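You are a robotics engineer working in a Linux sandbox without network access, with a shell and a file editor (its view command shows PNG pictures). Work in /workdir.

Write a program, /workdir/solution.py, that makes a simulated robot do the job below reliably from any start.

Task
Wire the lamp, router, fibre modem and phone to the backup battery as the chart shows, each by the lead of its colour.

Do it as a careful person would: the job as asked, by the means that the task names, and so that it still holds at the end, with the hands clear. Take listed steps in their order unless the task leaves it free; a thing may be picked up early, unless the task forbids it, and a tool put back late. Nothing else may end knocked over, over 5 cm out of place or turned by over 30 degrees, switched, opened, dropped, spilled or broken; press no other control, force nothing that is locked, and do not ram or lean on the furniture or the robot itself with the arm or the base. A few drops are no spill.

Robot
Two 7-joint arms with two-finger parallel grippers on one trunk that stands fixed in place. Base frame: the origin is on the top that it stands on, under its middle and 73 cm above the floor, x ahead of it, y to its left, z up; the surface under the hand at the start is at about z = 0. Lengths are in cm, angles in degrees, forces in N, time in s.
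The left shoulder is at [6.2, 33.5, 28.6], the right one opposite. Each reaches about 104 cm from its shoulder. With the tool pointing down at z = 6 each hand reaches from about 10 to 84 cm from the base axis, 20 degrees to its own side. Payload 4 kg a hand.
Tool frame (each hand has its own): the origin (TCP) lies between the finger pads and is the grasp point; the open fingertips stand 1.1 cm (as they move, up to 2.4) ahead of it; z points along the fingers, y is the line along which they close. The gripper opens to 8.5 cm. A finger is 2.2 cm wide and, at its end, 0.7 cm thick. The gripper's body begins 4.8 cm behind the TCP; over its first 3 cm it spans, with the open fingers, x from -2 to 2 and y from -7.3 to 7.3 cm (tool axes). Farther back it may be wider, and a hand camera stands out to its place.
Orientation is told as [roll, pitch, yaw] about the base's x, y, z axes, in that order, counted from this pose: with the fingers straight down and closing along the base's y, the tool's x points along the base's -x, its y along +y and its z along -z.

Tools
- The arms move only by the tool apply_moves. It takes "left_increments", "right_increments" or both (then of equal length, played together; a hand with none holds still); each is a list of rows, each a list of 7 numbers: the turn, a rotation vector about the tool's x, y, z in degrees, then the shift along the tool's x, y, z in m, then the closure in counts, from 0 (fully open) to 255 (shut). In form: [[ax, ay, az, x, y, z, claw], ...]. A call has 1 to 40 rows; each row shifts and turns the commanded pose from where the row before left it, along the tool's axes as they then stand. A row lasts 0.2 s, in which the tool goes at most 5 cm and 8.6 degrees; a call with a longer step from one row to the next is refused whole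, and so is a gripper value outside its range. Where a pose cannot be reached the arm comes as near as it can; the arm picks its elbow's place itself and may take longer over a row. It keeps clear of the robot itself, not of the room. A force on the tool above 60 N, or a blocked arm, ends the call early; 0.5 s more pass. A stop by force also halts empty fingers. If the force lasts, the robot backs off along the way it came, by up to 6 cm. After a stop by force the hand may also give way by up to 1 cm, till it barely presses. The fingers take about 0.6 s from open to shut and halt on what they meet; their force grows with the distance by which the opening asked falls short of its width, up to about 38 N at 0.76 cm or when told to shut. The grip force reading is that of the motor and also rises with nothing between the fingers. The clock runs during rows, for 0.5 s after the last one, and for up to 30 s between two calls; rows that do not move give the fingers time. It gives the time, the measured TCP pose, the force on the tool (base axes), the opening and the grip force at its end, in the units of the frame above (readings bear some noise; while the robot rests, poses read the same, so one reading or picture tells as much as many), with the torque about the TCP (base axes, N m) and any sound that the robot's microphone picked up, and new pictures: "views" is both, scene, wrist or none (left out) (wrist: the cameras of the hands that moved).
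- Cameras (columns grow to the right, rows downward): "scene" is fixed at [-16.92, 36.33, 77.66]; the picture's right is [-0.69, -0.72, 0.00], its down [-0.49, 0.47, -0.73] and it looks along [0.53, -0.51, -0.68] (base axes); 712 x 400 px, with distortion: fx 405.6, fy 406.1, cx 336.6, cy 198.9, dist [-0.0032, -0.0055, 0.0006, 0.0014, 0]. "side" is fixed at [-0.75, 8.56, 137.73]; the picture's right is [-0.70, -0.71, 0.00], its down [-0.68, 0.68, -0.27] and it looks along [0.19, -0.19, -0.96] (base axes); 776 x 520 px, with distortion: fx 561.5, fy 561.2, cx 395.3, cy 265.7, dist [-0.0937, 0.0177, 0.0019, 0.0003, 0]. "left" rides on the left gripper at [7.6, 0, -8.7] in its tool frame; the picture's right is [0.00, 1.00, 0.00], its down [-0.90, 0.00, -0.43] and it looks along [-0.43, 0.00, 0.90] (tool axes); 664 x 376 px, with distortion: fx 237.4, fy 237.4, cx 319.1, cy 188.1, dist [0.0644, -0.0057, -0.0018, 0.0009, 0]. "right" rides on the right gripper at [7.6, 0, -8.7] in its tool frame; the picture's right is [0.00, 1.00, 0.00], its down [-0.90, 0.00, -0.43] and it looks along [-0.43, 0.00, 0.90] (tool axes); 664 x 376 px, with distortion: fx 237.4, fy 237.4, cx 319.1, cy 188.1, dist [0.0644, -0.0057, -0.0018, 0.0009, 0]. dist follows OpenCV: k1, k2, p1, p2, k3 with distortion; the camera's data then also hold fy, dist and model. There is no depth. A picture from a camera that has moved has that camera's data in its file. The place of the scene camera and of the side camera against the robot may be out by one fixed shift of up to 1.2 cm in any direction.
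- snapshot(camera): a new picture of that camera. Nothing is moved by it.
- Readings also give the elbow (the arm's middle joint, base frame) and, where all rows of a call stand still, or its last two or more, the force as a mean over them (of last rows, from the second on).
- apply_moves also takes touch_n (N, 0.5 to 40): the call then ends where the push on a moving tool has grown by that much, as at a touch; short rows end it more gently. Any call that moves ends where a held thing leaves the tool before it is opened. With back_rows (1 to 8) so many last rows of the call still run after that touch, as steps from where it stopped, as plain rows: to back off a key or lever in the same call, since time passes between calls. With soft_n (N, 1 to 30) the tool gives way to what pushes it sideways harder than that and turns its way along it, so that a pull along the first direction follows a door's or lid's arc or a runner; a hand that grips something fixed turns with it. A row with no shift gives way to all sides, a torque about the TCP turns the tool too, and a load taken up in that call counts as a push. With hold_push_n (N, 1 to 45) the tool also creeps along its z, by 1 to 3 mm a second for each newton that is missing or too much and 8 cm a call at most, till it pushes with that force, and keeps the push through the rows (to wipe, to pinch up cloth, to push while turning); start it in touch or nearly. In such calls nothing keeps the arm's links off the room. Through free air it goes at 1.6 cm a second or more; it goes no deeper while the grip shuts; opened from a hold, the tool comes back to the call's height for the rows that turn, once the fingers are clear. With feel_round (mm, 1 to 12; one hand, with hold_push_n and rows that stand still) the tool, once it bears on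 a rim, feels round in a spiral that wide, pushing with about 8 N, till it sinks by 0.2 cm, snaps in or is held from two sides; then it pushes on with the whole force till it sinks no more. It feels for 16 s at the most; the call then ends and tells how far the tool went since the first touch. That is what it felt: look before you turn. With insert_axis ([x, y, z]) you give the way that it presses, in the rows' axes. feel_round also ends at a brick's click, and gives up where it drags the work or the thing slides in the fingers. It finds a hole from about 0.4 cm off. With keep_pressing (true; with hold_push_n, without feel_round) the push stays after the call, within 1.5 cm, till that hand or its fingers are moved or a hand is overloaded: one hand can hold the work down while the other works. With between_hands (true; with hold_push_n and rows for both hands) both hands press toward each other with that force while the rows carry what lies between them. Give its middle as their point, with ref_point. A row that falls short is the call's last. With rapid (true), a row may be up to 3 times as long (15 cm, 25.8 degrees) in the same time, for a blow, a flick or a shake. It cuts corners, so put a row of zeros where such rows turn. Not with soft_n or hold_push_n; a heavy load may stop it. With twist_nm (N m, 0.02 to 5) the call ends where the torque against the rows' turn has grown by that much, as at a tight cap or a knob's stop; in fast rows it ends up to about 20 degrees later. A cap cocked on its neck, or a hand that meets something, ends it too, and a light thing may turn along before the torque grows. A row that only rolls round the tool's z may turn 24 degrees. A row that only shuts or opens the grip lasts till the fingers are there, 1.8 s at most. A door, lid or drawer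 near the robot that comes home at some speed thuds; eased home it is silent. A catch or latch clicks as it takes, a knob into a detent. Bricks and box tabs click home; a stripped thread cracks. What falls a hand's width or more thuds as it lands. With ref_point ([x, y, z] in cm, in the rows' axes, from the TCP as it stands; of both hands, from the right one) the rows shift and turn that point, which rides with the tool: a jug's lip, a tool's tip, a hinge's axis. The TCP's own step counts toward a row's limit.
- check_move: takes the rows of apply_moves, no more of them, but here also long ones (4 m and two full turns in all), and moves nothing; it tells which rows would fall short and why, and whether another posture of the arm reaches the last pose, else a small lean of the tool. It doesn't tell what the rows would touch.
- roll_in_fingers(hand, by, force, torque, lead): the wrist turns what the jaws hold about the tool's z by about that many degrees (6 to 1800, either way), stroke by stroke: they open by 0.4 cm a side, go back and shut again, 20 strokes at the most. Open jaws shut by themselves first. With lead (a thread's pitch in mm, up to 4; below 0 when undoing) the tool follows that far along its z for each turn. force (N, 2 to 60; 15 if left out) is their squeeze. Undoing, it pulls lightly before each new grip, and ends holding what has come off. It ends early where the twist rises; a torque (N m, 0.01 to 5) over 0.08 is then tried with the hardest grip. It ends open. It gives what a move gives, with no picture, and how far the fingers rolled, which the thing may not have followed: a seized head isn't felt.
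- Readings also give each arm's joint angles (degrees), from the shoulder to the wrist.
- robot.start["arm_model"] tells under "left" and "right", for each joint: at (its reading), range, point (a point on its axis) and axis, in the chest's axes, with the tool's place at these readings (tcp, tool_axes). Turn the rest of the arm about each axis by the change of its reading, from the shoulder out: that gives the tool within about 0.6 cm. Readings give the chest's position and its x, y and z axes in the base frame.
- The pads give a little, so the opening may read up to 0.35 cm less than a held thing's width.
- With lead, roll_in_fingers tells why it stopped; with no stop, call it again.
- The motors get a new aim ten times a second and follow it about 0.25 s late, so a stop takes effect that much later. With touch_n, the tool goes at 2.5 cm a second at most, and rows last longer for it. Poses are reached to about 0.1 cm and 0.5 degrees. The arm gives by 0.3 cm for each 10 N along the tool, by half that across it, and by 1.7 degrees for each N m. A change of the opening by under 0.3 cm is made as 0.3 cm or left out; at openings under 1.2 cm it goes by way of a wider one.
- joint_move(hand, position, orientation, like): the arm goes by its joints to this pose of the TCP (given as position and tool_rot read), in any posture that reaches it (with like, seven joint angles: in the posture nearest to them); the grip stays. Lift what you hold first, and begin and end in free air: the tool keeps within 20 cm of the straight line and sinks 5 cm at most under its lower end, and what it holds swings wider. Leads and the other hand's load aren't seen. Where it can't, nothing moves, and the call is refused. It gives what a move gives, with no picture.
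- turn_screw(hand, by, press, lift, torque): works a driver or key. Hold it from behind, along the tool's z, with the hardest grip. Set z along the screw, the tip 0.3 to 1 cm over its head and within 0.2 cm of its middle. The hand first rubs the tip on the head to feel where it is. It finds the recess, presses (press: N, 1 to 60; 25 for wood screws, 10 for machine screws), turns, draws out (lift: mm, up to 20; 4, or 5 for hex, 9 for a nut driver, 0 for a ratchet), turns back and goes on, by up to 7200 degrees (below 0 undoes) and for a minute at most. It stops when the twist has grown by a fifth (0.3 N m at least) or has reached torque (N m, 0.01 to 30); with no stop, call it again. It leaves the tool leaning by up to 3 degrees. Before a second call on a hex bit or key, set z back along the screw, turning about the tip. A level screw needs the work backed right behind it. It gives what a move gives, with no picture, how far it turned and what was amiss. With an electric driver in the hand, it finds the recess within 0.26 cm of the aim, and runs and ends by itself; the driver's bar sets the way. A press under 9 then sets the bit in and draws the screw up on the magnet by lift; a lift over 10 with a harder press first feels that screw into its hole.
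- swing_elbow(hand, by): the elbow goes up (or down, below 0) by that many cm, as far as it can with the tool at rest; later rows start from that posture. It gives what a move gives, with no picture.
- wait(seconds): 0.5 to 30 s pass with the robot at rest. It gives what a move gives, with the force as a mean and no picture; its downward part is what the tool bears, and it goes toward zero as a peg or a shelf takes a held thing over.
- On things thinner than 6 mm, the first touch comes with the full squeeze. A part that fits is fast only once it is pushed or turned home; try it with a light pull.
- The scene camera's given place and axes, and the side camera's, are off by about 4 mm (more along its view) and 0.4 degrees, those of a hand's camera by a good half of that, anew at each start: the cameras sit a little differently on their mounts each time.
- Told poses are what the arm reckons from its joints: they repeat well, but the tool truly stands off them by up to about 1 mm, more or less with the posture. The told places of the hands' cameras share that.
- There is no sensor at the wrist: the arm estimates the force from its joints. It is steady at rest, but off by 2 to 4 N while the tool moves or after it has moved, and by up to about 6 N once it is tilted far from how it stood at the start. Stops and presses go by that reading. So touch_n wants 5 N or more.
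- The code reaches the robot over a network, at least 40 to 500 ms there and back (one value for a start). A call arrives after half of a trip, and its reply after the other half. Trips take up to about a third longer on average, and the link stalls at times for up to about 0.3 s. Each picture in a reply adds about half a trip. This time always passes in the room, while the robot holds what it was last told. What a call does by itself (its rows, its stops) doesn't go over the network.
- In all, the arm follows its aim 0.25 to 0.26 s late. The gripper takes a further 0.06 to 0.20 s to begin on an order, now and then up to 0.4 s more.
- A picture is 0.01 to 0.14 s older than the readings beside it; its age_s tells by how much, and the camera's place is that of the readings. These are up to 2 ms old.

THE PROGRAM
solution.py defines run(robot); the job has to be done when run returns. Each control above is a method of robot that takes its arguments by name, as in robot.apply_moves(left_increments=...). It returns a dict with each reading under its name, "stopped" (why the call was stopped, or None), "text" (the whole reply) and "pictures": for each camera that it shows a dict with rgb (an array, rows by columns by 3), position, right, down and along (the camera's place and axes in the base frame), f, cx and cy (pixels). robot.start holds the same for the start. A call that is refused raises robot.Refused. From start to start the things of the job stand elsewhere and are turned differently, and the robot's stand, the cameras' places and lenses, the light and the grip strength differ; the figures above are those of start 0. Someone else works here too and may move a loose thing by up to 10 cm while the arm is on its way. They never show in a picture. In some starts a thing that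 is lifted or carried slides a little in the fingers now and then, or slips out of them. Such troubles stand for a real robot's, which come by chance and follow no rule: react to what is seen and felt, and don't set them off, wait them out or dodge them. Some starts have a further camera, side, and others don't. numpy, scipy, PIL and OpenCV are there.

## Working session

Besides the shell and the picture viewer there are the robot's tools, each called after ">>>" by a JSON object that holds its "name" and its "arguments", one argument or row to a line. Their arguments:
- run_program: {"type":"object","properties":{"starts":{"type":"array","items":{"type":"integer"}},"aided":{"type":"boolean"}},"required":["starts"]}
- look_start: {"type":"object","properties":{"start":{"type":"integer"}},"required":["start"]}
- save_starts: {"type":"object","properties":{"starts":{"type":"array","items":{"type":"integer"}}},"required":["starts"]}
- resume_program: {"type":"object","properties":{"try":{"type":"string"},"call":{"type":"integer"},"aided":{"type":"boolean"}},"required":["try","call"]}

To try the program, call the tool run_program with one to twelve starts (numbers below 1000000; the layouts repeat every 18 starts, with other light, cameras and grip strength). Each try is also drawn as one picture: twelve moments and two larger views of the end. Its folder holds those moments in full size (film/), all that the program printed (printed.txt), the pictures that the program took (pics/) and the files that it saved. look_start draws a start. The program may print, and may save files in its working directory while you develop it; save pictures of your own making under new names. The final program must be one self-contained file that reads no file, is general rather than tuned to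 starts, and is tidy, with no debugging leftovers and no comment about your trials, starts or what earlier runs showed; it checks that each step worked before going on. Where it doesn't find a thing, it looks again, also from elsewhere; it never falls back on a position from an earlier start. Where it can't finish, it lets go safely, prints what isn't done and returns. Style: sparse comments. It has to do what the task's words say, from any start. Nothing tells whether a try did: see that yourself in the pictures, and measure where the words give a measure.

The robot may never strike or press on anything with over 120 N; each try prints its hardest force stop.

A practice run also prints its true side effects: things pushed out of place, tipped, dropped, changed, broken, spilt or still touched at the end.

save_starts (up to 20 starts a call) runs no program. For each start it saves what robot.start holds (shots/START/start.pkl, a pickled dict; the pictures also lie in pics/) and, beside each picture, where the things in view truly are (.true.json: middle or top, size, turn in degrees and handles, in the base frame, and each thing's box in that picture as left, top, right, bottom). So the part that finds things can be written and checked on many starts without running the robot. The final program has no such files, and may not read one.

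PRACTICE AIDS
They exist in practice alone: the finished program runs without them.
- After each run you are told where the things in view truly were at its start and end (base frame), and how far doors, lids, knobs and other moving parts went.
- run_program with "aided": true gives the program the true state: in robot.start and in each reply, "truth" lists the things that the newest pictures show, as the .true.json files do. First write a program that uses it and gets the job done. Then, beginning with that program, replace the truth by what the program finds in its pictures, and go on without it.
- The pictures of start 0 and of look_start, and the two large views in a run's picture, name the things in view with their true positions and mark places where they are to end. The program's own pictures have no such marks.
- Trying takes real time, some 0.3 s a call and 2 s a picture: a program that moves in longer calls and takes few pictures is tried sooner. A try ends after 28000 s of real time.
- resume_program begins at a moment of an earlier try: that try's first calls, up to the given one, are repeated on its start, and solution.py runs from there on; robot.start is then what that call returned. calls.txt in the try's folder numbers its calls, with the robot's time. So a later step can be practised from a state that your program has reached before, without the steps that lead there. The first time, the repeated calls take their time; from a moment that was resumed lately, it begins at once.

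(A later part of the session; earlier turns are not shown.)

```bash
cd /workdir; cat dev/p7_grip.py dev/p8_plan.py
```

```text
TIP = 2.43  # from the TCP to the fingertips when they hold a plug
STANDOFF = PIN + 1.8
HOVER = 10.5
LEANS = (11, 8)  # enough to keep the wrist off the devices
HOME = 0.22  # a seated plug stands out less than this
ROUNDS = 40
REACH_OF_LEAD = 48.5
CLOSE = 8.0  # a plug this near to the row is in the way of those to be seated
LOW, ABOVE_CABLES = 0.1, 0.55

# lean and bank tilt the hand along and across the plug, turn swaps its sides, back moves it toward the boot,
# floor is the fingertips' height over the table.
Style = collections.namedtuple("Style", "lean bank turn back floor opening", defaults=(0, 0, 0.2, LOW, 3.4))
TILTS = [(lean, bank, turn) for bank in (0, 14, -14, 24, -24) for lean in (0, -15, 15, 30) for turn in (0, 180)]
UPRIGHT = [Style(lean, opening=opening) for lean in LEANS for opening in (3.4, 2.6)]
BANKED = [Style(lean, side * bank, opening=2.6) for bank in (7, 14, 20) for side in (1, -1) for lean in LEANS]
PINCHES = [Style(*tilt, back=0, floor=0, opening=2.0) for tilt in TILTS if abs(tilt[1]) < 20]
Plan = collections.namedtuple("Plan", "kind colour socket plug style arm route")


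def cheapest(entries, count):
    return [item for _, item in sorted(entries, key=lambda entry: entry[0])[:count]]


def drawn_back(pose, by):
    return shifted(pose, -by * axes_of(pose)[:, 2])


def grip_pose(plug, style):
    plug = plug.rolled(style.bank)
    hand = Rotation.from_euler("xyz", [plug.pose[3:], [0, -style.lean, style.turn]], degrees=True)
    pose = np.r_[plug.place([-style.back, 0, 0]), (hand[0] * hand[1]).as_euler("xyz", degrees=True)]
    axes = axes_of(pose)
    lowest = pose[2] + (CORNERS * [1.1, style.opening / 2 + 0.7, 0] @ axes[2]).min()
    return drawn_back(pose, TIP - min((style.floor - lowest) / axes[2, 2], 0.6))


class Hold:
    """How a plug sits in the fingers."""

    def __init__(self, pose, plug, style):
        axes, plug = axes_of(pose), plug.rolled(style.bank)
        self.offset = (plug.middle - pose[:3]) @ axes * [1, 0, 1]
        self.axes = axes.T @ plug.axes

    def plug_at(self, pose):
        axes = axes_of(pose)
        return Plug(np.r_[pose[:3] + axes @ self.offset, Rotation.from_matrix(axes @ self.axes).as_euler("xyz", degrees=True)])

    def pose_for(self, plug, yaw):
        """The hand's pose that puts the plug there, with its yaw counted near the one given."""
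        axes = plug.axes @ self.axes.T
        pose = np.r_[plug.middle - axes @ self.offset, Rotation.from_matrix(axes @ DOWN).as_euler("xyz", degrees=True)]
        pose[5] = yaw + wrap(pose[5] - yaw)
        return pose


def painted(view, points, colours=COLOURS):
    return np.max([view.sample(view.tints[colour], points[None])[0] for colour in colours], 0) > 0.5


def crowding(views, colour, plug, style):
    """The share of the fingers' places beside a plug that leads take up, and of its top that they cover."""
    along = np.linspace(-1.3, 1.3, 9) - style.back
    beside = plug.place([[x, side * y, -0.5] for x in along for side in (-1, 1)
                         for y in np.arange(1.0, style.opening / 2 + 0.9, 0.2)])
    above = plug.place([[x, y, 1.0 if abs(x) < 1.5 else 0.4] for x in along for y in (-0.4, 0, 0.4)])
    view = min(views, key=lambda view: unit(plug.middle - view.position)[2] + 2 * hidden(view, plug.middle))
    others = [other for other in COLOURS if other != colour]
    own = painted(view, beside, [colour]) & (plug.outside(view, view.project(beside)) > 2.0)
    return (own | painted(view, beside, others)).mean(), painted(view, above, others).mean()


def uncrowded(views, colour, plug, style):
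    beside, above = crowding(views, colour, plug, style)
    return above < 0.06 and (beside < 0.03 or style.floor > LOW) and plug.clear and plug.spilt < 0.3


def fingers_fit(pose, style, neighbours):
    """Whether the open fingers stay off the other plugs."""
    points = pose[:3] + hand_points(style.opening) @ axes_of(pose).T
    return all((np.abs((points - other.middle) @ other.axes) - PLUG_HALF - [0.7, 0, 0]).max(1).min() > 0.25
               for other in neighbours)


class Planner(Survey):
    """Looks over the leads and works out how to take the next plug."""

    def __init__(self, robot):
        super().__init__(robot)
        self.wiring = {}
        self.table, self.plugs, self.map = [], {}, None
        self.laid = {}  # by colour: the socket that a plug was on its way to, and where it was put down
        self.tugs = []

    def ends(self, colour):
        return [socket for socket in self.wiring[colour] if socket in self.room.seated]

    def open_ends(self, colour):
        return [socket for socket in self.wiring[colour] if socket not in self.room.seated]

    def before(self, plug):
        return self.room.row.local(plug.middle)[0]

    def look_over(self, arm, aside):
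        row = self.room.row
        for before, z, lean in (13, 28, -14), (10, 26, 2):
            view = self.look_from(arm, (row.pose(before, aside, z, lean, arm.side * yaw) for yaw in (0, 20, -20, 40, -40)))
            if view is not None:
                self.table.append(view)
        if not self.table:
            raise Setback("the table could not be looked over")
        self.plugs = {colour: find_plugs(self.table, colour, self.room)[:len(self.open_ends(colour))]
                      for colour in COLOURS if self.open_ends(colour)}
        self.map = LeadMap(self.table, self.room)
        log('plugs', self.plugs)  # DEV

    def search(self, colour):
        """Looks from the sides as well while a loose plug of the colour is not seen clearly."""
        for arm in self.arm, self.other(self.arm):
            if sum(plug.clear for plug in self.plugs[colour]) < len(self.open_ends(colour)):
                self.look_over(arm, 26 * arm.side)

    def pairs(self, colour):
        """The loose plugs with their sockets, the one to take first in front.

        The left plug of a lead's loop goes to the left socket, as the cable would curl otherwise."""
        plugs = sorted(self.plugs[colour], key=lambda plug: (not plug.clear, self.before(plug)))
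        sockets = sorted(self.open_ends(colour), key=lambda socket: self.room.row.local(self.room.sockets[socket])[1])
        meant, place = self.laid.get(colour, (None, None))
        if meant in sockets:
            plugs.sort(key=lambda plug: np.linalg.norm(plug.middle - place))
            sockets.sort(key=lambda socket: socket != meant)
        elif len(plugs) == 2 and np.cross(plugs[0].axes[:, 0] + plugs[1].axes[:, 0], plugs[0].middle - plugs[1].middle)[2] > 0:
            sockets.reverse()
        return list(zip(plugs, sockets))

    def tethered(self, colour, poses):
        """Whether the lead is long enough for the hand to take these poses."""
        return all(np.linalg.norm(pose[:3] - self.room.plug_in(socket).middle) < REACH_OF_LEAD
                   for pose in poses for socket in self.ends(colour))

    def routes(self, colour, start, end):
        """Ways to carry a plug between two poses that keep clear of the row and within the lead's length.

        Low ways come first: there a cable slides out from under others, where it would lift them from above."""
        row = self.room.row
        for height, retreat in itertools.product((8.5, 13, 19), (0, 4)):
            lifted, above = [raised(shifted(pose, -row.inward * np.clip(10 - row.local(pose[:3])[0], 0, 2 + retreat)), height)
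                             for pose in (drawn_back(start, 4), end)]
            route = [drawn_back(start, 4), lifted, shifted((lifted + above) / 2, -row.inward * retreat), above, end]
            if self.tethered(colour, route[1:]) and self.room.clearance(between(route[:-1], 2.0, 10.0), 1.6) > 0.4:
                yield route

    def carrier(self, colour, plug, style, goal):
        """The arm and the route that take a plug to a goal most easily, or None."""
        pose = grip_pose(plug, style)
        end = Hold(pose, plug, style).pose_for(goal, pose[5])
        best = (0.15, None)
        for arm in self.arm, self.other(self.arm):
            if min(arm.ease([pose]), arm.ease([end])) > best[0]:
                for route in self.routes(colour, pose, end):
                    ease = arm.ease([drawn_back(pose, HOVER), pose, *route])
                    if ease > 0.5:
                        return arm, route
                    if ease > best[0]:
                        best = (ease, (arm, route))
        return best[1]

    def fits(self, plug, style):
        """Whether the hand has room for this grip."""
        pose = grip_pose(plug, style)
        others = [other for plugs in self.plugs.values() for other in plugs
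                  if np.linalg.norm(other.middle - plug.middle) > 1.2]
        return (fingers_fit(pose, style, others)
                and self.room.clearance([drawn_back(pose, by) for by in np.linspace(0, HOVER, 6)], style.opening) > 0.25)

    def clutter(self, plug):
        span = np.arange(-3.5, 3.6, 0.25)
        return self.map.clutter(plug.place(grid(np.zeros(3), [1, 0, 0], [0, 1, 0], span, span)))

    def free_spots(self, colour, socket, plug):
        """Bare places to lay down a plug, first those from which it can go straight to its socket."""
        row, spots = self.room.row, []
        for before, aside, share in itertools.product(range(9, 24, 2), range(-30, 31, 3), (0, 0.5, 1)):
            spot = Plug(np.r_[row.at(before, aside, PLUG_HALF[2]), 0, 0, plug.yaw + share * wrap(row.yaw - plug.yaw)])
            move = np.linalg.norm(spot.middle - plug.middle)
            if move > 5:
                spots.append((200 * self.clutter(spot) + 0.4 * move + 0.2 * abs(aside) + 2 * share, spot))
        spots = cheapest(spots, 40)
        goal = self.room.plug_in(socket, STANDOFF)
        good = list(itertools.islice((spot for spot in spots if self.carrier(colour, spot, UPRIGHT[0], goal)), 4))
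        return [Plug(raised(spot.pose, plug.middle[2])) for spot in good + spots[:5]]

    def tug_spots(self, colour, handle, distance, plug):
        """Places for a stretch of cable, so far from its plug, that trail the plug onto bare table."""
        row, spots = self.room.row, []
        for before, aside in itertools.product(range(12, 31, 2), range(-36, 37, 3)):
            place = row.at(before, aside, CABLE_HEIGHT)
            way, move = plug - place, np.linalg.norm(place - handle.middle)
            if move > 5 and all(np.linalg.norm(place - self.room.plug_in(end).middle) < LEAD - distance - 4 for end in self.ends(colour)):
                spot = Plug([*place, 0, 0, np.degrees(np.arctan2(way[1], way[0]))])
                trailed = Plug(shifted(spot.pose, min(distance, np.linalg.norm(way)) * spot.axes[:, 0]))
                spots.append((200 * self.clutter(trailed) + 50 * self.clutter(spot) + 0.3 * move
                              + 0.04 * abs(wrap(spot.yaw - handle.yaw)) + 2 * max(CLOSE + 2 - self.before(trailed), 0)
                              + 2 * max(distance + 6 - np.linalg.norm(way), 0), spot))
        return cheapest(spots, 8)

    def aside_spots(self, colour, handle):
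        """Places beside a stretch of cable that do not pull it tight."""
        def length(spot):
            return sum(np.linalg.norm(spot.middle - self.room.plug_in(end).middle) for end in self.ends(colour))

        spots = [Plug(shifted(handle.pose, shift * handle.axes[:, 1])) for shift in (6, -6, 4, -4)]
        return [spot for spot in spots if length(spot) < max(LEAD - 7, length(handle)) and self.before(spot) > 5]

    def plan_direct(self, colour, socket, plug):
        for style in UPRIGHT + BANKED + [style._replace(floor=ABOVE_CABLES) for style in UPRIGHT + BANKED[:4]]:
            if uncrowded(self.table, colour, plug, style) and self.fits(plug, style):
                if way := self.carrier(colour, plug, style, self.room.plug_in(socket, STANDOFF)):
                    return Plan("direct", colour, socket, plug, style, *way)

    def plan_shift(self, kind, colour, socket, plug, styles, find_spots):
        spots = None
        for style in styles:
            if self.fits(plug, style) and any(arm.ease([grip_pose(plug, style)]) > 0.3 for arm in self.arms):
                spots = find_spots() if spots is None else spots
                for spot in spots:
                    if way := self.carrier(colour, plug, style, spot):
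                        return Plan(kind, colour, socket, plug, style, *way)

    def plan_move(self, colour, socket, plug):
        for floor in LOW, ABOVE_CABLES:
            if uncrowded(self.table, colour, plug, Style(0, floor=floor, opening=2.6)):
                styles = (Style(*tilt, floor=floor, opening=2.6) for tilt in TILTS)
                if plan := self.plan_shift("move", colour, socket, plug, styles, lambda: self.free_spots(colour, socket, plug)):
                    return plan

    def plan_free(self, colour, socket, place, own):
        """Pulls a plug clear by one of its own cable's handles, or moves aside a cable that lies on it."""
        options = [(60 * clutter + 0.7 * distance, (colour, handle, distance)) for clutter, handle, distance in own]
        for other in COLOURS:
            if other != colour and self.map.shows(other, place):
                options += [(60 * clutter + distance + 4, (other, handle, distance))
                            for track in self.map.tracks_from(other, place) for clutter, handle, distance in self.map.handles(other, track[:20])]
        options = [(cost + 6 * sum(np.linalg.norm(option[1].middle - used) < 2.5 for used in self.tugs), option) for cost, option in options]
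        for held, handle, distance in cheapest(options, 12):
            if held == colour:
                plan = self.plan_shift("tug", held, socket, handle, PINCHES, lambda: self.tug_spots(held, handle, distance, place))
            else:
                plan = self.plan_shift("tug", held, None, handle, PINCHES, lambda: self.aside_spots(held, handle))
            if plan:
                self.tugs.append(handle.middle)
                return plan

    def plan_tug(self, colour, socket, plug):
        track = self.map.follow(colour, plug.place([-2, 0, 0]), plug.yaw + 180, 28)
        tracks = [track] if plug.clear and len(track) > 6 else self.map.tracks_from(colour, plug.middle)
        return self.plan_free(colour, socket, plug.middle, [handle for track in tracks for handle in self.map.handles(colour, track)])

    def plan(self, colour, stuck):
        """Straight to the socket if possible; else the plug is first moved, or freed from the cables.

        A plug close before the row goes first, as the seated plugs would later be in its way.
        One that is not seen at all is looked for at the end of the cable from its seated twin."""
        pairs = self.pairs(colour)
        groups = [pairs[:1], pairs[1:]] if pairs and self.before(pairs[0][0]) < CLOSE and stuck < 4 else [pairs]
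        ways = [self.plan_direct, self.plan_move, self.plan_tug]
        first = (0, 0, 1, 2)[stuck % 4]
        for group, way in itertools.product(groups, ways[first:] + ways[:first]):
            for plug, socket in group:
                if plan := way(colour, socket, plug):
                    return plan
        for end in self.ends(colour):
            if track := self.map.track_from_socket(colour, end)[::-1]:
                place = pairs[0][0].middle if pairs else track[0]
                return self.plan_free(colour, self.open_ends(colour)[0], place, self.map.handles(colour, track, LEAD - 2.5 - 0.5 * len(track)))
```

```bash
cd /workdir; cat dev/p4_plug.py dev/p5_room.py dev/p6_survey.py
```

```text
PLUG_HALF = np.array([1.5, 0.8, 0.8])  # of the body; the pin stands out ahead of it and the boot behind
PIN = 1.0
LEAD = 54.0  # from the middle of one plug to that of the other
CABLE_HEIGHT = 0.4
MAP_STEP = 0.15


def tube(*rings):
    return np.array([[x, *(radius * heading(angle)[:2])] for x, radius in rings for angle in range(0, 360, 45)])


CORNERS = np.array(list(itertools.product((-1, 1), repeat=3)))
BODY = np.concatenate([CORNERS * (PLUG_HALF - 0.25 * (1 - unit(way))) for way in (CORNERS[1:] + 1.0)])
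BOOT, STUB = tube((-1.5, 0.42), (-2.5, 0.3)), tube((-2.5, 0.2), (-3.2, 0.2))


class Plug:
    """A plug's pose: middle, then roll, pitch and yaw of axes whose x runs along the pin."""

    def __init__(self, pose, filled=1.0, spilt=0.0):
        self.pose = np.array(pose, float)
        self.middle, self.yaw = self.pose[:3], self.pose[5]
        self.axes = Rotation.from_euler("xyz", self.pose[3:], degrees=True).as_matrix()
        self.filled, self.spilt = filled, spilt
        self.clear = filled - spilt > 0.5

    def __repr__(self):  # DEV
        return f'Plug({self.pose.round(2).tolist()} f{self.filled:.2f} s{self.spilt:.2f})'  # DEV

    def place(self, points):
        return self.middle + np.asarray(points) @ self.axes.T

    def reversed(self):
        return Plug(self.pose * [1, 1, 1, -1, -1, 1] + [0, 0, 0, 0, 0, 180], self.filled, self.spilt)

    def rolled(self, angle):
        """The plug turned about its own axis, and raised as it rolls on the table."""
        rise = 0.55 * (np.abs(heading(angle)).sum() - 1)
        return Plug([*(self.middle + rise * UP), angle, *self.pose[4:]])

    def outside(self, view, pixels, parts=(BODY, BOOT, STUB)):
        """How many pixels each pixel lies outside the outline of the parts."""
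        distances = []
        for part in parts:
            corners = view.project(self.place(part))
            hull = corners[cv2.convexHull(corners.astype(np.float32), returnPoints=False)[:, 0]]
            normals = (np.roll(hull, -1, 0) - hull) @ [[0, -1], [1, 0]]
            normals /= np.linalg.norm(normals, axis=1, keepdims=True) + 1e-9
            distances.append((pixels @ normals.T - (normals * hull).sum(1)).max(1))
        return np.min(distances, 0)


def window(view, colour, plug, margin):
    """The pixels on and around a plug's body that no other colour hides, their tint, and pixels per cm."""
    scale = view.focal[0] / np.linalg.norm(plug.middle - view.position)
    corners = view.project(plug.place(BODY))
    low = np.maximum(corners.min(0) - margin * scale, 0).astype(int)
    high = np.minimum(corners.max(0) + margin * scale, view.rgb.shape[1::-1]).astype(int)
    v, u = np.mgrid[low[1]:max(high[1], low[1]), low[0]:max(high[0], low[0])].reshape(2, -1)
    pixels = np.c_[u, v].astype(float)
    keep = plug.outside(view, pixels, [BODY]) < margin * scale
    keep &= np.max([tint[v, u] for name, tint in view.tints.items() if name != colour], 0) < 0.5
    return pixels[keep], view.tints[colour][v, u][keep], scale


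def fit_plug(views, colour, guess, spread):
    """The pose that best fits the colour's outline in the views; spread says how far each part may stray."""
    guess, spread = np.array(guess, float), np.array(spread, float)
    free = np.flatnonzero(spread)

    def posed(x):
        pose = guess.copy()
        pose[free] += x[:len(free)] * spread[free]
        return Plug(pose)

    def misfit(x, windows, soft):
        plug = posed(x)
        out = [np.clip(0.5 - (plug.outside(view, pixels) - swell) / max(soft * scale, 2.5), 0, 1) - tint
               for view, (pixels, tint, scale), swell in zip(views, windows, x[len(free):])]
        return np.concatenate([*out, 1.5 * x])

    x = np.zeros(len(free) + len(views))
    for margin, soft in (1.1, 0.7), (0.4, 0.0):
        windows = [window(view, colour, posed(x), margin) for view in views]
        x = least_squares(misfit, x, args=(windows, soft), max_nfev=12, xtol=2e-3, ftol=1e-3).x
    plug, filled, spilt = posed(x), [], []
    for view in views:
        pixels, tint, scale = window(view, colour, plug, 0.8)
        filled += list(tint[plug.outside(view, pixels, [BODY]) < -0.1 * scale])
        spilt += list(tint[plug.outside(view, pixels) > 0.2 * scale])
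    return Plug(plug.pose, np.mean(filled or [0.0]), np.mean(spilt or [1.0]))


def hidden(view, points):
    """Whether points are out of the picture, or where the fingers may be."""
    u, v = np.moveaxis(view.project(points), -1, 0)
    return (v < 8) | (v > view.centre[1] + 0.1 * view.focal[1]) | (u < 8) | (u > view.rgb.shape[1] - 8)


def table_grid(row, z):
    return grid(row.at(0, 0, z), row.along, -row.inward, np.arange(-64, 64, MAP_STEP), np.arange(0.5, 46, MAP_STEP))


def blobs(view, colour, room):
    """Middles of the thick spots of a colour on the table."""
    points = table_grid(room.row, PLUG_HALF[2])
    masks = {name: (view.sample(tint, points) > 0.4).astype(np.uint8) for name, tint in view.tints.items()}
    own, disc = masks.pop(colour), cv2.getStructuringElement(cv2.MORPH_ELLIPSE, (7, 7))
    covered = cv2.morphologyEx(own, cv2.MORPH_CLOSE, disc) & cv2.dilate(np.max(list(masks.values()), 0), disc)
    depth = cv2.distanceTransform(own | covered, cv2.DIST_L2, 5) * MAP_STEP
    depth = cv2.GaussianBlur(depth, (0, 0), 2.5)
    found = []
    while depth.max() > 0.42 and len(found) < 6:
        middle = points[np.unravel_index(depth.argmax(), depth.shape)]
        depth[np.linalg.norm(points - middle, axis=-1) < 2.0] = 0
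        pixel = view.project(middle[None])
        if np.linalg.norm(middle - view.position) < 60 and all(room.plug_in(i).outside(view, pixel) > 1 for i in room.seated):
            found.append(middle)
    return found


def boot_shows(view, colour, plug):
    """How much of the colour there is where the boot should be; the pin at the other end has none."""
    return view.sample(view.deep_tints[colour], plug.place([[[x, 0, 0] for x in np.linspace(-2.4, -1.8, 7)]])).mean()


def lying_plug(views, colour, middle):
    """The best fit of a plug that lies flat near a point."""
    def match(pose):
        plug = Plug(pose)
        inside = plug.place([[x, y, 0] for x in (-1.2, 0, 1.2) for y in (-0.5, 0.5)] + [[x, 0, 0] for x in (-2, -2.6, -3.2)] * 2)
        outside = plug.place([[2.6, y, 0] for y in (-0.3, 0, 0.3)] + [[x, y, 0] for x in (-2.5, 0) for y in (-1.5, 1.5)])
        return sum(view.sample(view.tints[colour], inside[None]).sum() - view.sample(view.tints[colour], outside[None]).sum()
                   for view in views)

    guesses = [np.r_[middle + shift * heading(yaw), 0, 0, yaw] for yaw in range(-180, 180, 15) for shift in (-0.4, 0.3, 1.0)]
    plug = fit_plug(views, colour, max(guesses, key=match), [1, 1, 0, 0, 0, 20])
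    if sum(boot_shows(view, colour, plug.reversed()) - boot_shows(view, colour, plug) - 0.1 for view in views) > 0:
        return fit_plug(views, colour, plug.reversed().pose, [1, 1, 0, 0, 0, 20])
    return plug


def find_plugs(views, colour, room):
    """The plugs of a colour that lie on the table, the clearest first."""
    fits = [lying_plug([view], colour, middle) for view in views for middle in blobs(view, colour, room)]
    log('   fits', colour, fits)  # DEV
    plugs = []
    for plug in sorted(fits, key=lambda plug: plug.spilt - plug.filled):
        if (plug.clear or plug.filled > 0.75) and all(np.linalg.norm(plug.middle - other.middle) > 1.8 for other in plugs):
            plugs.append(plug)
    return plugs


def foreign(view, colour, points):
    """How much of the other leads' colours shows at points."""
    return np.max([view.sample(view.deep_tints[other], points) for other in COLOURS if other != colour], 0)


def overhang(view, colour, plug, end):
    """Seen from behind and above, how far the body's front (1) or rear (-1) edge lies beyond where it should.

    Not a number where other leads hide the edge."""
    along, lines = np.arange(0.2, 3.0, 0.02), np.array([-0.3, 0.3] if end > 0 else [-0.58, 0.58])
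    forward, left, up = plug.axes.T
    points = grid(plug.middle + end * 0.73 * up, end * forward, left, along, lines)
    tint = ndimage.gaussian_filter1d(view.sample(view.deep_tints[colour], points), 2)
    bare = tint < 0.5 * np.maximum.accumulate(tint, 1).clip(0.3)
    bare[:, -1] = True
    edges = [edge for edge, cover in zip(bare.argmax(1), foreign(view, colour, points)) if cover[edge:edge + 8].max() < 0.3]
    return along[min(edges)] - 1.43 if edges else np.nan


def pin_ahead(view, colour, plug):
    """Whether a held plug shows no boot in front, and one behind unless another lead hides it."""
    return not overhang(view, colour, plug, 1) > 0.8 and sum(boot_shows(view, any_colour, plug) for any_colour in COLOURS) > 0.75


def sideways(view, colour, plug):
    """How far to its left the front half of a plug's top lies."""
    offsets = np.arange(-1.3, 1.31, 0.02)
    tint = view.sample(view.tints[colour], grid(plug.place([0, 0, 0.6]), *plug.axes.T[:2], np.arange(0.2, 1.0, 0.1), offsets))
    return offsets @ tint.mean(1) / (tint.mean(1).sum() + 1e-6)


class LeadMap:
    """The leads from above, each place taken from the view that sees it best."""

    def __init__(self, views, room):
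        self.views, self.room = views, room
        points = table_grid(room.row, CABLE_HEIGHT)
        self.corner = np.array(room.row.local(points[0, 0]))
        best = self.best_view(points)
        self.tints = {colour: np.choose(best, [view.sample(view.tints[colour], points) for view in views]) for colour in COLOURS}
        self.any = (np.max(list(self.tints.values()), 0) > 0.4).astype(np.float32)

    def best_view(self, points):
        return np.argmin([np.linalg.norm(points - view.position, axis=-1) + 100 * hidden(view, points) for view in self.views], 0)

    def read(self, layer, points, outside=0.0):
        cells = np.array([values - start for values, start in zip(self.room.row.local(points), self.corner)]) / MAP_STEP
        return ndimage.map_coordinates(layer, cells, order=1, cval=outside)

    def clutter(self, points):
        return self.read(self.any, points, 1.0).mean()

    def shows(self, colour, point):
        span = np.arange(-1.5, 1.6, 0.25)
        return self.read(self.tints[colour], grid(point, [1, 0, 0], [0, 1, 0], span, span)).max() > 0.4

    def follow(self, colour, point, yaw, length):
        """Points 0.5 cm apart along a cable, under others and across short gaps, for as far as it shows."""
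        turns, track, lost, seen = np.arange(-36, 37, 4), [], 0, 0
        while len(track) < 2 * length and lost < 5:
            ways = np.array([heading(yaw + turn) for turn in turns])
            ahead = point + np.multiply.outer([0.5, 0.8, 1.2, 1.6], ways)
            own, covered = self.read(self.tints[colour], ahead).mean(0), self.read(self.any, ahead).mean(0)
            best = np.argmax(own + 0.15 * covered - 0.005 * np.abs(turns))
            point, yaw = point + 0.5 * ways[best], yaw + 0.7 * turns[best]
            track.append(point)
            lost, seen = (0, len(track)) if own[best] > 0.2 else (lost + 1 - 0.7 * covered[best], seen)
        return track[:seen]

    def tracks_from(self, colour, point):
        """The cables of a colour that lead away from a point."""
        yaws = np.arange(0, 360, 4)
        ways = np.array([heading(yaw) for yaw in yaws])
        ring = self.read(self.tints[colour], point + np.multiply.outer([2.9, 3.3, 3.7], ways)).mean(0)
        ring = ndimage.gaussian_filter1d(ring, 1.0, mode="wrap")
        peaks = (ring > 0.2) & (ring == ndimage.maximum_filter1d(ring, 7, mode="wrap"))
        return [self.follow(colour, point + 2.5 * way, yaw, 28) for way, yaw in zip(ways[peaks], yaws[peaks])]

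    def track_from_socket(self, colour, socket):
        boot = self.room.plug_in(socket).place([-2.5, 0, 0])
        eye = self.views[self.best_view(boot)].position
        seen = eye + (boot - eye) * (eye[2] - CABLE_HEIGHT) / (eye[2] - boot[2])
        return self.follow(colour, seen, self.room.row.yaw + 180, LEAD - 2.5)

    def handles(self, colour, track, start=2.5):
        """Stretches of a track that begins so far from a plug: their clutter, pose and distance from that plug."""
        along = np.arange(-1.3, 1.4, 0.2)
        sides = [[x, side * y, 0] for x in along for y in np.arange(0.7, 1.9, 0.15) for side in (-1, 1)]
        middle = [[x, y, 0] for x in along for y in np.linspace(-0.75, 0.75, 11)]
        found = []
        for k in range(2, min(len(track) - 2, int(2 * (36 - start))), 2):
            way = track[k - 2] - track[k + 2]
            handle = Plug([*track[k][:2], CABLE_HEIGHT, 0, 0, np.degrees(np.arctan2(way[1], way[0]))])
            doubled = 2.5 * max(self.clutter(handle.place(middle)) - 0.38, 0)
            shared = 3 * sum(self.read(self.tints[other], handle.place(middle)).mean() for other in COLOURS if other != colour)
            found.append((self.clutter(handle.place(sides)) + doubled + shared, handle, start + 0.5 * k))
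        return found


def hand_points(opening):
    """Points on the outside of the gripper, its camera and the wrist, in the tool's frame."""
    half = opening / 2
    depths = np.arange(2.4, -8.1, -0.8)
    known = [-8.0, -7.0, -2.7, -1.0, 2.4]
    wide = np.interp(depths, known, [6.0, 6.1 + 0.15 * opening, min(half + 3.25, 7.4), half + 1.5, half + 0.7])
    thick = np.interp(depths, known, [2.0, 2.0, 1.95, 1.2, 1.1])
    points = [[a * x, b * y, z] for x, y, z in zip(thick, wide, depths) for a in (-1, -0.5, 0, 0.5, 1) for b in (-1, -0.6, 0.6, 1)]
    for z in np.arange(-7.8, -31, -2.5):
        points += [heading(angle) * (3.75 if z > -15 else 4.6) + z * UP for angle in range(0, 360, 30)]
    points += itertools.product((6.0, 10.2), (-2.8, 0, 2.8), (-7.5, -10.0, -12.5))
    return np.array(points + list(itertools.product([-6.0], (-2, 0, 2), (-12.5, -14.5))))


class Room:
    """What the hands have to keep clear of."""

    def __init__(self, row, sockets, arms):
        self.row, self.sockets = row, sockets
        self.posts = [(arm.chain.shoulder[:2], 6.5) for arm in arms] + [(np.array([2.0, 0.0]), 6.0)]
        self.seated = set()

    def plug_in(self, socket, out=0.0):
        """A plug in line with a socket, its body so far out from the face."""
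        return Plug(np.r_[self.sockets[socket] - (PLUG_HALF[0] + out) * self.row.inward, 0, 0, self.row.yaw])

    def gap(self, points):
        """Roughly how far each point is from the nearest fixed thing."""
        (before, aside), z = self.row.local(points), points[..., 2]
        gaps = [np.maximum(before, z - 7.0),
                np.maximum.reduce([before, z - 10.0, np.abs(aside) - 11.0]),
                np.maximum(before + 4.5, z - 21.0),
                before + 19.0, 64.0 - np.abs(aside)]
        gaps += [np.linalg.norm(points[..., :2] - centre, axis=-1) - radius for centre, radius in self.posts]
        for i, socket in enumerate(self.sockets):
            beside = np.abs(aside - self.row.local(socket)[1])
            if i >= len(OUTLETS):
                gaps.append(np.maximum.reduce([before - 0.8, beside - 5.0, np.abs(z - 26.5) - 3.5]))
            if i in self.seated:
                gaps.append(np.maximum.reduce([before - 4.5, beside - 0.8, z - SOCKET_HEIGHT - 0.8]))
        return np.minimum.reduce(gaps)

    def clearance(self, poses, opening=OPEN):
        poses = np.array(poses)
        return self.gap(poses[:, None, :3] + hand_points(opening) @ axes_of(poses).transpose(0, 2, 1)).min()


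class Survey:
    """Finds the sockets, calibrates the hand cameras on them and reads the chart."""

    def __init__(self, robot):
        self.left, self.right = self.arms = Arm(robot, "left"), Arm(robot, "right")
        self.pictures = {arm.name: [] for arm in self.arms}
        self.arm = self.left
        self.room = None

    def other(self, arm):
        return self.left if arm is self.right else self.right

    def bring(self, arm, poses, opening):
        """Parks the other hand and takes this one to the first pose of a path."""
        self.other(arm).park()
        self.arm = arm
        if opening < arm.width:
            arm.claw = claw_for(opening)
        arm.travel(poses, lambda path: self.room is None or self.room.clearance(path, min(opening, arm.width)) > 0.5)
        if abs(opening - arm.width) > 0.3:
            arm.jaws(opening)

    def look_from(self, arm, poses):
        """A view from the first of the poses that the arm can take, or None."""
        for pose in poses:
            if (self.room is None or self.room.clearance([pose, overhead(pose)]) > 0.8) and arm.ease([pose]) > 0.3:
                try:
                    self.bring(arm, [pose], OPEN)
                    return arm.look()
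                except Setback as setback:
                    log('look failed', setback)  # DEV
                    if arm.stopped or self.other(arm).stopped:
                        raise
        log('no pose', pose)  # DEV
        return None

    def peer(self, point, distance, z, yaw):
        """Adds a picture of a point in the row to those kept."""
        arm = self.left if self.room is None or self.room.row.local(point)[1] > 0 else self.right
        poses = (np.r_[point[:2] - distance * heading(yaw + turn)[:2], z, 0, -lean, yaw + turn]
                 for turn, lean in itertools.product((0, 15, -15, 30, -30), (20, 12, 6, 0)))
        view = self.look_from(arm, poses)
        if view is not None:
            self.pictures[arm.name].append(view.picture)

    def views(self):
        return [View(picture, arm.mount) for arm in self.arms for picture in self.pictures[arm.name]]

    def find_row(self):
        for x, middle in (30, -6), (26, 6), (30, -16):
            for y, yaw in (middle + 8, -15), (middle - 6, 10):
                self.peer(np.array([x, y]), 0, 22, yaw)
            row = find_battery(self.views()[-2:])
            if row is not None:
                return row
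        raise Setback("the battery was not found")

    def calibrate(self, sockets, row):
        """Fits the row and the cameras to the pictures kept, and tells whether every socket was seen enough."""
        mounts, sockets, counts = adjust(self.pictures, sockets, row)
        for arm in self.arms:
            arm.mount = mounts[arm.name]
        before, aside = row.local(sockets)
        yaw = row.yaw + np.degrees(np.arctan(np.polyfit(aside, before, 1)[0]))
        self.room = Room(Row(sockets[:len(OUTLETS)].mean(0), yaw), sockets, self.arms)
        log('sockets', sockets.round(2).tolist(), 'yaw', yaw)  # DEV
        return counts.min() >= 2

    def find_sockets(self, variant):
        """Sweeps along the row, then looks closely at every socket. Each variant looks from other places."""
        back, turn = [(2, 25), (1, -20), (0, 0)][variant]
        row = self.room.row if self.room else self.find_row()
        self.room = Room(row, row.outlets(), self.arms)
        for aside, yaw in (2, -25), (14, 30), (32, 25), (-32, -30), (-14, -40), (-2, 10):
            self.peer(row.at(0, aside, 0), 9 + back, 13 + back, row.yaw + yaw + np.sign(aside) * turn)
        self.calibrate(row.outlets(), row)
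        row = self.room.row
        devices = find_devices(self.views(), row, len(COLOURS))
        if len(devices) < len(COLOURS):
            raise Setback("not all devices were found")
        self.room = Room(row, row.outlets() + devices, self.arms)
        pairs = [row.at(0, side * SOCKET_PITCH, 0) for side in (1, -1)]
        for point in sorted(devices + pairs, key=lambda point: row.local(point)[1]):
            self.peer(point, 6.5 + back, 7.5, row.yaw + np.sign(row.local(point)[1]) * (5 + turn))
        if not self.calibrate(self.room.sockets, row):
            raise Setback("not all sockets were seen clearly")

    def read_wiring(self):
        """For each colour the numbers of its outlet and of its device's socket."""
        row, readings = self.room.row, []
        for before, z, aside in (8, 38, 16), (6, 41, 4), (12, 36, 22), (8, 34, 8):
            view = self.look_from(self.left, (row.pose(before, aside, z, lean, -1.2 * aside) for lean in (62, 55, 48)))
            scores = view and read_chart(view, self.room, self.views())
            if scores is None:
                continue
            readings.append(scores)
            by_outlet, by_device = np.mean(readings, 0)
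            (outlets, outlet_lead), (devices, device_lead) = pairing(by_outlet), pairing(by_device)
            log('wiring', outlets, outlet_lead, devices, device_lead)  # DEV
            rows = range(len(COLOURS))
            if (outlet_lead > 0.08 and by_outlet[rows, outlets].min() > 0.75
                    and device_lead > 0.4 and by_device[rows, devices].min() > 1.35):
                return {colour: (outlet, len(OUTLETS) + device) for colour, outlet, device in zip(COLOURS, outlets, devices)}
        raise Setback("the chart could not be matched to the labels")

    def survey(self):
        for tries_left in 2, 1, 0:
            try:
                self.find_sockets(tries_left)
                return self.read_wiring()
            except Setback as setback:
                log('SURVEY', setback)  # DEV
                if not tries_left:
                    raise
```

```bash
cd /workdir; cat dev/p1_core.py dev/trace.py
```

```text
"""Wires four devices to the backup battery as the wall chart shows.

Lengths are in cm and angles in degrees. A pose is [x, y, z, roll, pitch, yaw].
"""
import collections
import functools
import itertools

import cv2
import numpy as np
from scipy import ndimage
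from scipy.optimize import least_squares
from scipy.spatial.transform import Rotation

DOWN = np.diag([-1.0, 1.0, -1.0])
UP = np.array([0.0, 0.0, 1.0])
WRIST = 30.95  # from the wrist's centre to the TCP
HIGH = 31.0  # a TCP this high clears every device
OVER = 12.0  # and this high, every plug and lead
OPEN = 8.55
SNAG = 14  # a guarded move ends at this force, in N


class Setback(Exception):
    """A step did not work out."""


def axes_of(pose):
    return Rotation.from_euler("xyz", np.asarray(pose, float)[..., 3:], degrees=True).as_matrix() @ DOWN


def heading(yaw):
    return np.array([np.cos(np.radians(yaw)), np.sin(np.radians(yaw)), 0.0])


def wrap(angle):
    return (np.asarray(angle) + 180.0) % 360.0 - 180.0


def unit(v):
    return v / np.linalg.norm(v, axis=-1, keepdims=True)


def shifted(pose, by):
    return np.r_[pose[:3] + by, pose[3:]]


def raised(pose, z):
    return np.r_[pose[:2], z, pose[3:]]


def overhead(pose):
    return raised(pose, max(pose[2], OVER))


def between(poses, step, turn):
    """The poses after the first, filled in to steps no longer than those given."""
    out = []
    for a, b in zip(poses, poses[1:]):
        n = max(np.linalg.norm((b - a)[:3]) / step, np.linalg.norm((b - a)[3:]) / turn, 1)
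        out += list(np.linspace(a, b, int(np.ceil(n)) + 1)[1:])
    return out


class View:
    """A picture with its camera; mount is a correction (shift, turn) in the camera's own axes."""

    def __init__(self, picture, mount=np.zeros(6)):
        self.picture = picture
        self.rgb = np.asarray(picture["rgb"])
        told = np.array([picture["right"], picture["down"], picture["along"]], float)
        self.axes = Rotation.from_rotvec(mount[3:], degrees=True).as_matrix() @ told
        self.position = np.array(picture["position"], float) + mount[:3] @ told
        self.focal = np.array([picture["f"], picture.get("fy", picture["f"])], float)
        self.centre = np.array([picture["cx"], picture["cy"]], float)
        self.dist = np.array(picture.get("dist", np.zeros(5)), float)

    def tints(self):
        return tints(self.rgb)

    def deep_tints(self):
        """Tints that hold up in the gripper's shadow."""
        return tints(self.rgb, 0.1)

    def project(self, points):
        """Pixels of points; those behind the camera or far to its side fall outside the picture."""
        q = (np.asarray(points, float) - self.position) @ self.axes.T
        depth = np.maximum(q[..., 2], 0.5 * np.hypot(q[..., 0], q[..., 1]) + 1e-6)
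        x, y = q[..., 0] / depth, q[..., 1] / depth
        k1, k2, p1, p2, k3 = self.dist
        r = x * x + y * y
        g = 1 + r * (k1 + r * (k2 + r * k3))
        u = x * g + 2 * p1 * x * y + p2 * (r + 2 * x * x)
        v = y * g + p1 * (r + 2 * y * y) + 2 * p2 * x * y
        return np.stack([u, v], -1) * self.focal + self.centre

    def rays(self, pixels):
        matrix = np.array([[self.focal[0], 0, self.centre[0]], [0, self.focal[1], self.centre[1]], [0, 0, 1]])
        flat = cv2.undistortPoints(np.asarray(pixels, float).reshape(-1, 1, 2), matrix, self.dist).reshape(-1, 2)
        return np.c_[flat, np.ones(len(flat))] @ self.axes

    def sample(self, image, points, outside=0):
        """The image's values at a two-dimensional array of points."""
        uv = self.project(points).astype(np.float32)
        return cv2.remap(image, uv[..., 0], uv[..., 1], cv2.INTER_LINEAR, borderValue=(outside,) * 3)


def grid(origin, across, down, columns, rows):
    """Points origin + column * across + row * down, as rows by columns by 3."""
    return origin + columns[None, :, None] * np.asarray(across) + rows[:, None, None] * np.asarray(down)


class Chain:
    """Kinematics of one arm, for many postures at a time."""

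    def __init__(self, start, name):
        model = start["arm_model"][name]
        chest, origin = np.array(start["chest axes"], float), np.array(start["chest position"], float)
        self.at = np.array(model["at"], float)
        self.low, self.high = np.array(model["range"], float).T
        self.points = np.array(model["point"]) @ chest + origin
        self.hinges = unit(np.array(model["axis"]) @ chest)
        self.tcp = np.array(model["tcp"]) @ chest + origin
        self.tool = (np.array(model["tool_axes"]) @ chest).T
        self.shoulder = self.points[1]
        _, tool, points, hinges = self.forward(np.zeros((1, 7)))
        self.upright = tool[0]
        self.sense = np.sign(hinges[0] @ [0, 1, 1])
        self.upper, self.fore = np.diff(points[0, [1, 3, 5], 2])

    def forward(self, q):
        frame, shift = np.tile(np.eye(3), (len(q), 1, 1)), np.zeros((len(q), 3))
        points, hinges = [], []
        for point, hinge, angle in zip(self.points, self.hinges, np.radians(q - self.at).T):
            points.append(frame @ point + shift)
            hinges.append(frame @ hinge)
            frame = frame @ Rotation.from_rotvec(np.outer(angle, hinge)).as_matrix()
            shift = points[-1] - frame @ point
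        return frame @ self.tcp + shift, frame @ self.tool, np.stack(points, 1), np.stack(hinges, 1)

    def span(self, pose):
        return np.linalg.norm(pose[:3] - WRIST * axes_of(pose)[:, 2] - self.shoulder)

    def reaches(self, pose):
        return 26.0 < self.span(pose) < self.upper + self.fore - 1.5

    def postures(self, pose, swivels):
        """Joint angles for a pose, with the elbow swung from the top by each of the swivels."""
        tool = axes_of(pose)
        line = pose[:3] - WRIST * tool[:, 2] - self.shoulder
        span, along = np.linalg.norm(line), unit(line)
        ahead = (self.upper**2 - self.fore**2 + span**2) / (2 * span)
        top = unit(UP - along * along[2])
        out = []
        for swivel in np.radians(swivels):
            side = top * np.cos(swivel) + np.cross(along, top) * np.sin(swivel)
            elbow = ahead * along + np.sqrt(max(self.upper**2 - ahead**2, 1.0)) * side
            upper, fore = unit(elbow), unit(line - elbow)
            hinge = unit(np.cross(upper, fore))
            a, b, c = Rotation.from_matrix(np.c_[np.cross(hinge, upper), hinge, upper]).as_euler("ZYZ", degrees=True)
            wrist = np.c_[np.cross(hinge, fore), hinge, fore].T @ tool @ self.upright.T
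            rest = [np.degrees(np.arccos(upper @ fore)), *Rotation.from_matrix(wrist).as_euler("ZYZ", degrees=True)]
            out += [[a, b, c, *rest], [a + 180, -b, c + 180, *rest]]
        return wrap(np.array(out) * self.sense)

    def towards(self, q, pose):
        """The least change of the joints that brings the tool to a pose nearby."""
        target = axes_of(pose)
        for _ in range(2):
            tcp, tool, points, hinges = self.forward(q)
            error = np.c_[(pose[:3] - tcp) / 30, Rotation.from_matrix(target @ tool.transpose(0, 2, 1)).as_rotvec()]
            rates = np.concatenate([np.cross(hinges, tcp[:, None] - points) / 30, hinges], 2)
            weights = np.linalg.solve(rates.transpose(0, 2, 1) @ rates + 1e-4 * np.eye(6), error[..., None])
            q = q + np.degrees(rates @ weights)[..., 0]
        return q, points

    def ease(self, q, poses):
        """The least margin of each posture along a path, from joint limits and the room; 1 is ample."""
        worst = np.full(len(q), 1.0)
        side = np.sign(self.shoulder[1])
        for pose in [poses[0]] + between(poses, 5.0, 12.0):
            q, points = self.towards(q, pose)
            limits = np.minimum(q - self.low, self.high - q) / [30, 20, 30, 4, 30, 12, 25]
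            elbow = points[:, 3]
            room = np.c_[(np.where(side > 0, 47, 62) - side * elbow[:, 1]) / 5,
                         (np.hypot(elbow[:, 0], elbow[:, 1]) - 13) / 6,
                         (elbow[:, 2] - 28) / 8,
                         (np.abs(q[:, 5]) + 8) / 25]
            worst = np.minimum(worst, np.c_[limits, room].min(1))
        return worst


class Arm:
    def __init__(self, robot, name):
        self.robot, self.name = robot, name
        self.chain = Chain(robot.start, name)
        self.side = 1 if name == "left" else -1
        self.rest = np.array([32.0, 38.0, HIGH] if self.side > 0 else [34.0, -56.0, HIGH])
        self.mount = np.zeros(6)
        self.claw = 0
        self.heard = ""
        self.shots = 0  # DEV
        self.aim = np.zeros(6)
        self.read(robot.start, True)

    def read(self, reply, adopt=False):
        """Takes in a reply. The aim follows the readings only after a stop or a miss."""
        self.pose = np.r_[reply[self.name + "_position"], reply[self.name + "_tool_rot"]].astype(float)
        self.pose[5] = self.aim[5] + wrap(self.pose[5] - self.aim[5])
        self.joints = np.array(reply[self.name + "_joint angles"], float)
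        self.force = np.array(reply[self.name + "_force"], float)  # DEV
        self.width = reply[self.name + "_width"]
        self.stopped = reply["stopped"]
        self.listen(reply)
        if adopt or self.stopped or self.off(self.aim) > 0.6:
            self.aim = self.pose.copy()

    def listen(self, reply):
        self.heard += reply["text"].partition("heard:")[2].partition("\n")[0]

    def off(self, pose):
        return max(np.linalg.norm((self.pose - pose)[:3]), np.linalg.norm(wrap((self.pose - pose)[3:])) / 4)

    def rows(self, poses):
        out = []
        for a, b in zip([self.aim] + poses, poses):
            frame = axes_of(a)
            turn = Rotation.from_matrix(frame.T @ axes_of(b)).as_rotvec(degrees=True)
            out.append([float(v) for v in (*turn, *((b - a)[:3] @ frame / 100), self.claw)])
        return out

    def call(self, control, **arguments):
        try:
            return control(**arguments)
        except self.robot.Refused as refusal:
            raise Setback(str(refusal))

    def play(self, poses, **options):
        reply = self.call(self.robot.apply_moves, **{self.name + "_increments": self.rows(poses)}, **options)
        path, self.aim = [self.aim, *poses], poses[-1].copy()
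        self.read(reply, "hold_push_n" in options)
        if "row's line" in (self.stopped or ""):
            self.aim = min(between(path, 0.02, 0.5), key=self.off)
        trace(self, 'play', poses[-1], reply, options)  # DEV
        return reply

    def move(self, *poses, step=4.0, **options):
        """Goes straight from pose to pose, and tells whether it arrived."""
        path = between([self.aim, *poses], step, 7.0)
        for i in range(0, len(path), 40):
            self.play(path[i:i + 40], **options)
            if self.stopped:
                return False
        return self.off(poses[-1]) < 0.6

    def go(self, *poses, **options):
        if not self.move(*poses, **options):
            raise Setback(self.stopped or f"the {self.name} hand fell short")
        self.aim += 0.4 * (self.pose - self.aim)  # keeps the reckoning of the aim from drifting

    def jaws(self, opening):
        self.claw = claw_for(opening)
        self.play([self.aim])

    def look(self):
        reply = self.call(self.robot.snapshot, camera=self.name)
        self.listen(reply)
        self.shots += 1  # DEV
        log('   look', self.name, self.shots, self.aim)  # DEV
        return View(reply["pictures"][self.name], self.mount)

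    def posture_for(self, poses):
        """The best posture in which to begin a path, and its margin."""
        if not all(self.chain.reaches(pose) for pose in poses):
            return None, -1.0
        swivels = np.arange(-60, 61, 15)
        q = self.chain.postures(poses[0], swivels)
        ease = self.chain.ease(q, poses)
        best = np.argmax(ease - np.abs(q - self.joints).sum(1) / 3000 - np.abs(np.repeat(swivels, 2)) / 400)
        return q[best], ease[best]

    def staging(self, pose):
        """A high pose, turned like the one given, at which the arm may take a new posture."""
        return np.array([32.0, 6.0 if self.side > 0 else -12.0, HIGH, 0, 0, pose[5]])

    def take_posture(self, pose, like):
        if self.pose[2] < HIGH - 1:
            self.rise()
        reply = self.call(self.robot.joint_move, hand=self.name, position=pose[:3].tolist(),
                          orientation=wrap(pose[3:]).tolist(), like=like.tolist())
        self.aim = pose.copy()
        self.read(reply)
        trace(self, 'joint', pose, reply, like.round())  # DEV
        if self.off(pose) > 0.6:
            raise Setback(f"the {self.name} arm did not reach its posture")

    def lift(self):
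        if self.aim[2] < OVER - 0.5:
            self.go(overhead(self.aim), touch_n=SNAG)

    def rise(self):
        """Lifts the hand clear of the devices, nearer to its own shoulder where it is far out."""
        self.lift()
        top = np.r_[min(self.aim[0], 32.0), self.aim[1], HIGH, 0, 0, self.aim[5]]
        while self.chain.span(top) > 68:
            top[1] += self.side * 2.0
        self.move(top)
        if self.stopped or self.pose[2] < 20:
            raise Setback(f"the {self.name} hand could not rise")

    def reaches(self, pose):
        """Whether the pose is within reach and leaves room for the other hand at its rest."""
        return self.chain.reaches(pose) and self.side * pose[1] > -38 + 17 * (self.side < 0)

    def ease(self, poses):
        if not all(self.reaches(pose) for pose in poses):
            return -1.0
        return self.posture_for([self.staging(poses[0]), overhead(poses[0]), *poses])[1]

    def travel(self, poses, fits):
        """Goes to the first pose from above, in a posture that suits the rest; fits tells if a path is free."""
        poses = [overhead(poses[0]), *poses]
        self.lift()
        self.aim[5] = poses[0][5] + wrap(self.aim[5] - poses[0][5])
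        direct = [self.aim, *poses]
        if self.chain.ease(self.joints[None], direct)[0] < 0.6 or not fits(between(direct[:2], 2.0, 10.0)):
            staging = self.staging(poses[0])
            like, ease = self.posture_for([staging, *poses])
            if ease < 0.1:
                raise Setback(f"the {self.name} arm has no posture for this path")
            self.take_posture(staging, like)
        self.go(*poses[:2])

    def park(self):
        if np.linalg.norm(self.pose[:3] - self.rest) < 2:
            return
        options = []
        for yaw in (-90, 0, 60) if self.side < 0 else (60, 100, -30):
            pose = np.r_[self.rest, 0, 0, yaw]
            like, ease = self.posture_for([pose])
            options.append((ease - np.abs(like - self.joints).sum() / 500, pose, like))
        self.take_posture(*max(options, key=lambda option: option[0])[1:])


def claw_for(opening):
    return float(np.clip(255 * (1 - opening / OPEN), 0, 255))


import pickle, time, traceback
np.set_printoptions(precision=2, suppress=True, linewidth=200)
_log = open('log.txt', 'w', buffering=1)
def log(*a): print(*a, file=_log)
def trace(arm, kind, pose, reply, extra):
    f = lambda v, n=1: ' '.join(f'{x:.{n}f}' for x in v)
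    more = [l for l in reply['text'].split('\n') if l and not l.startswith(('left', 'right', 'chest', 't:'))]
    log(f"   t{reply['t']:.0f} {arm.name[0]} {kind} [{f(pose[:3],2)}|{f(pose[3:],0)}] err [{f((arm.pose-pose)[:3],2)}|{f(wrap(arm.pose-pose)[3:])}] F [{f(arm.force)}] w{arm.width} q[{f(arm.joints,0)}] {extra if len(extra) else ''} {more or ''}")
```

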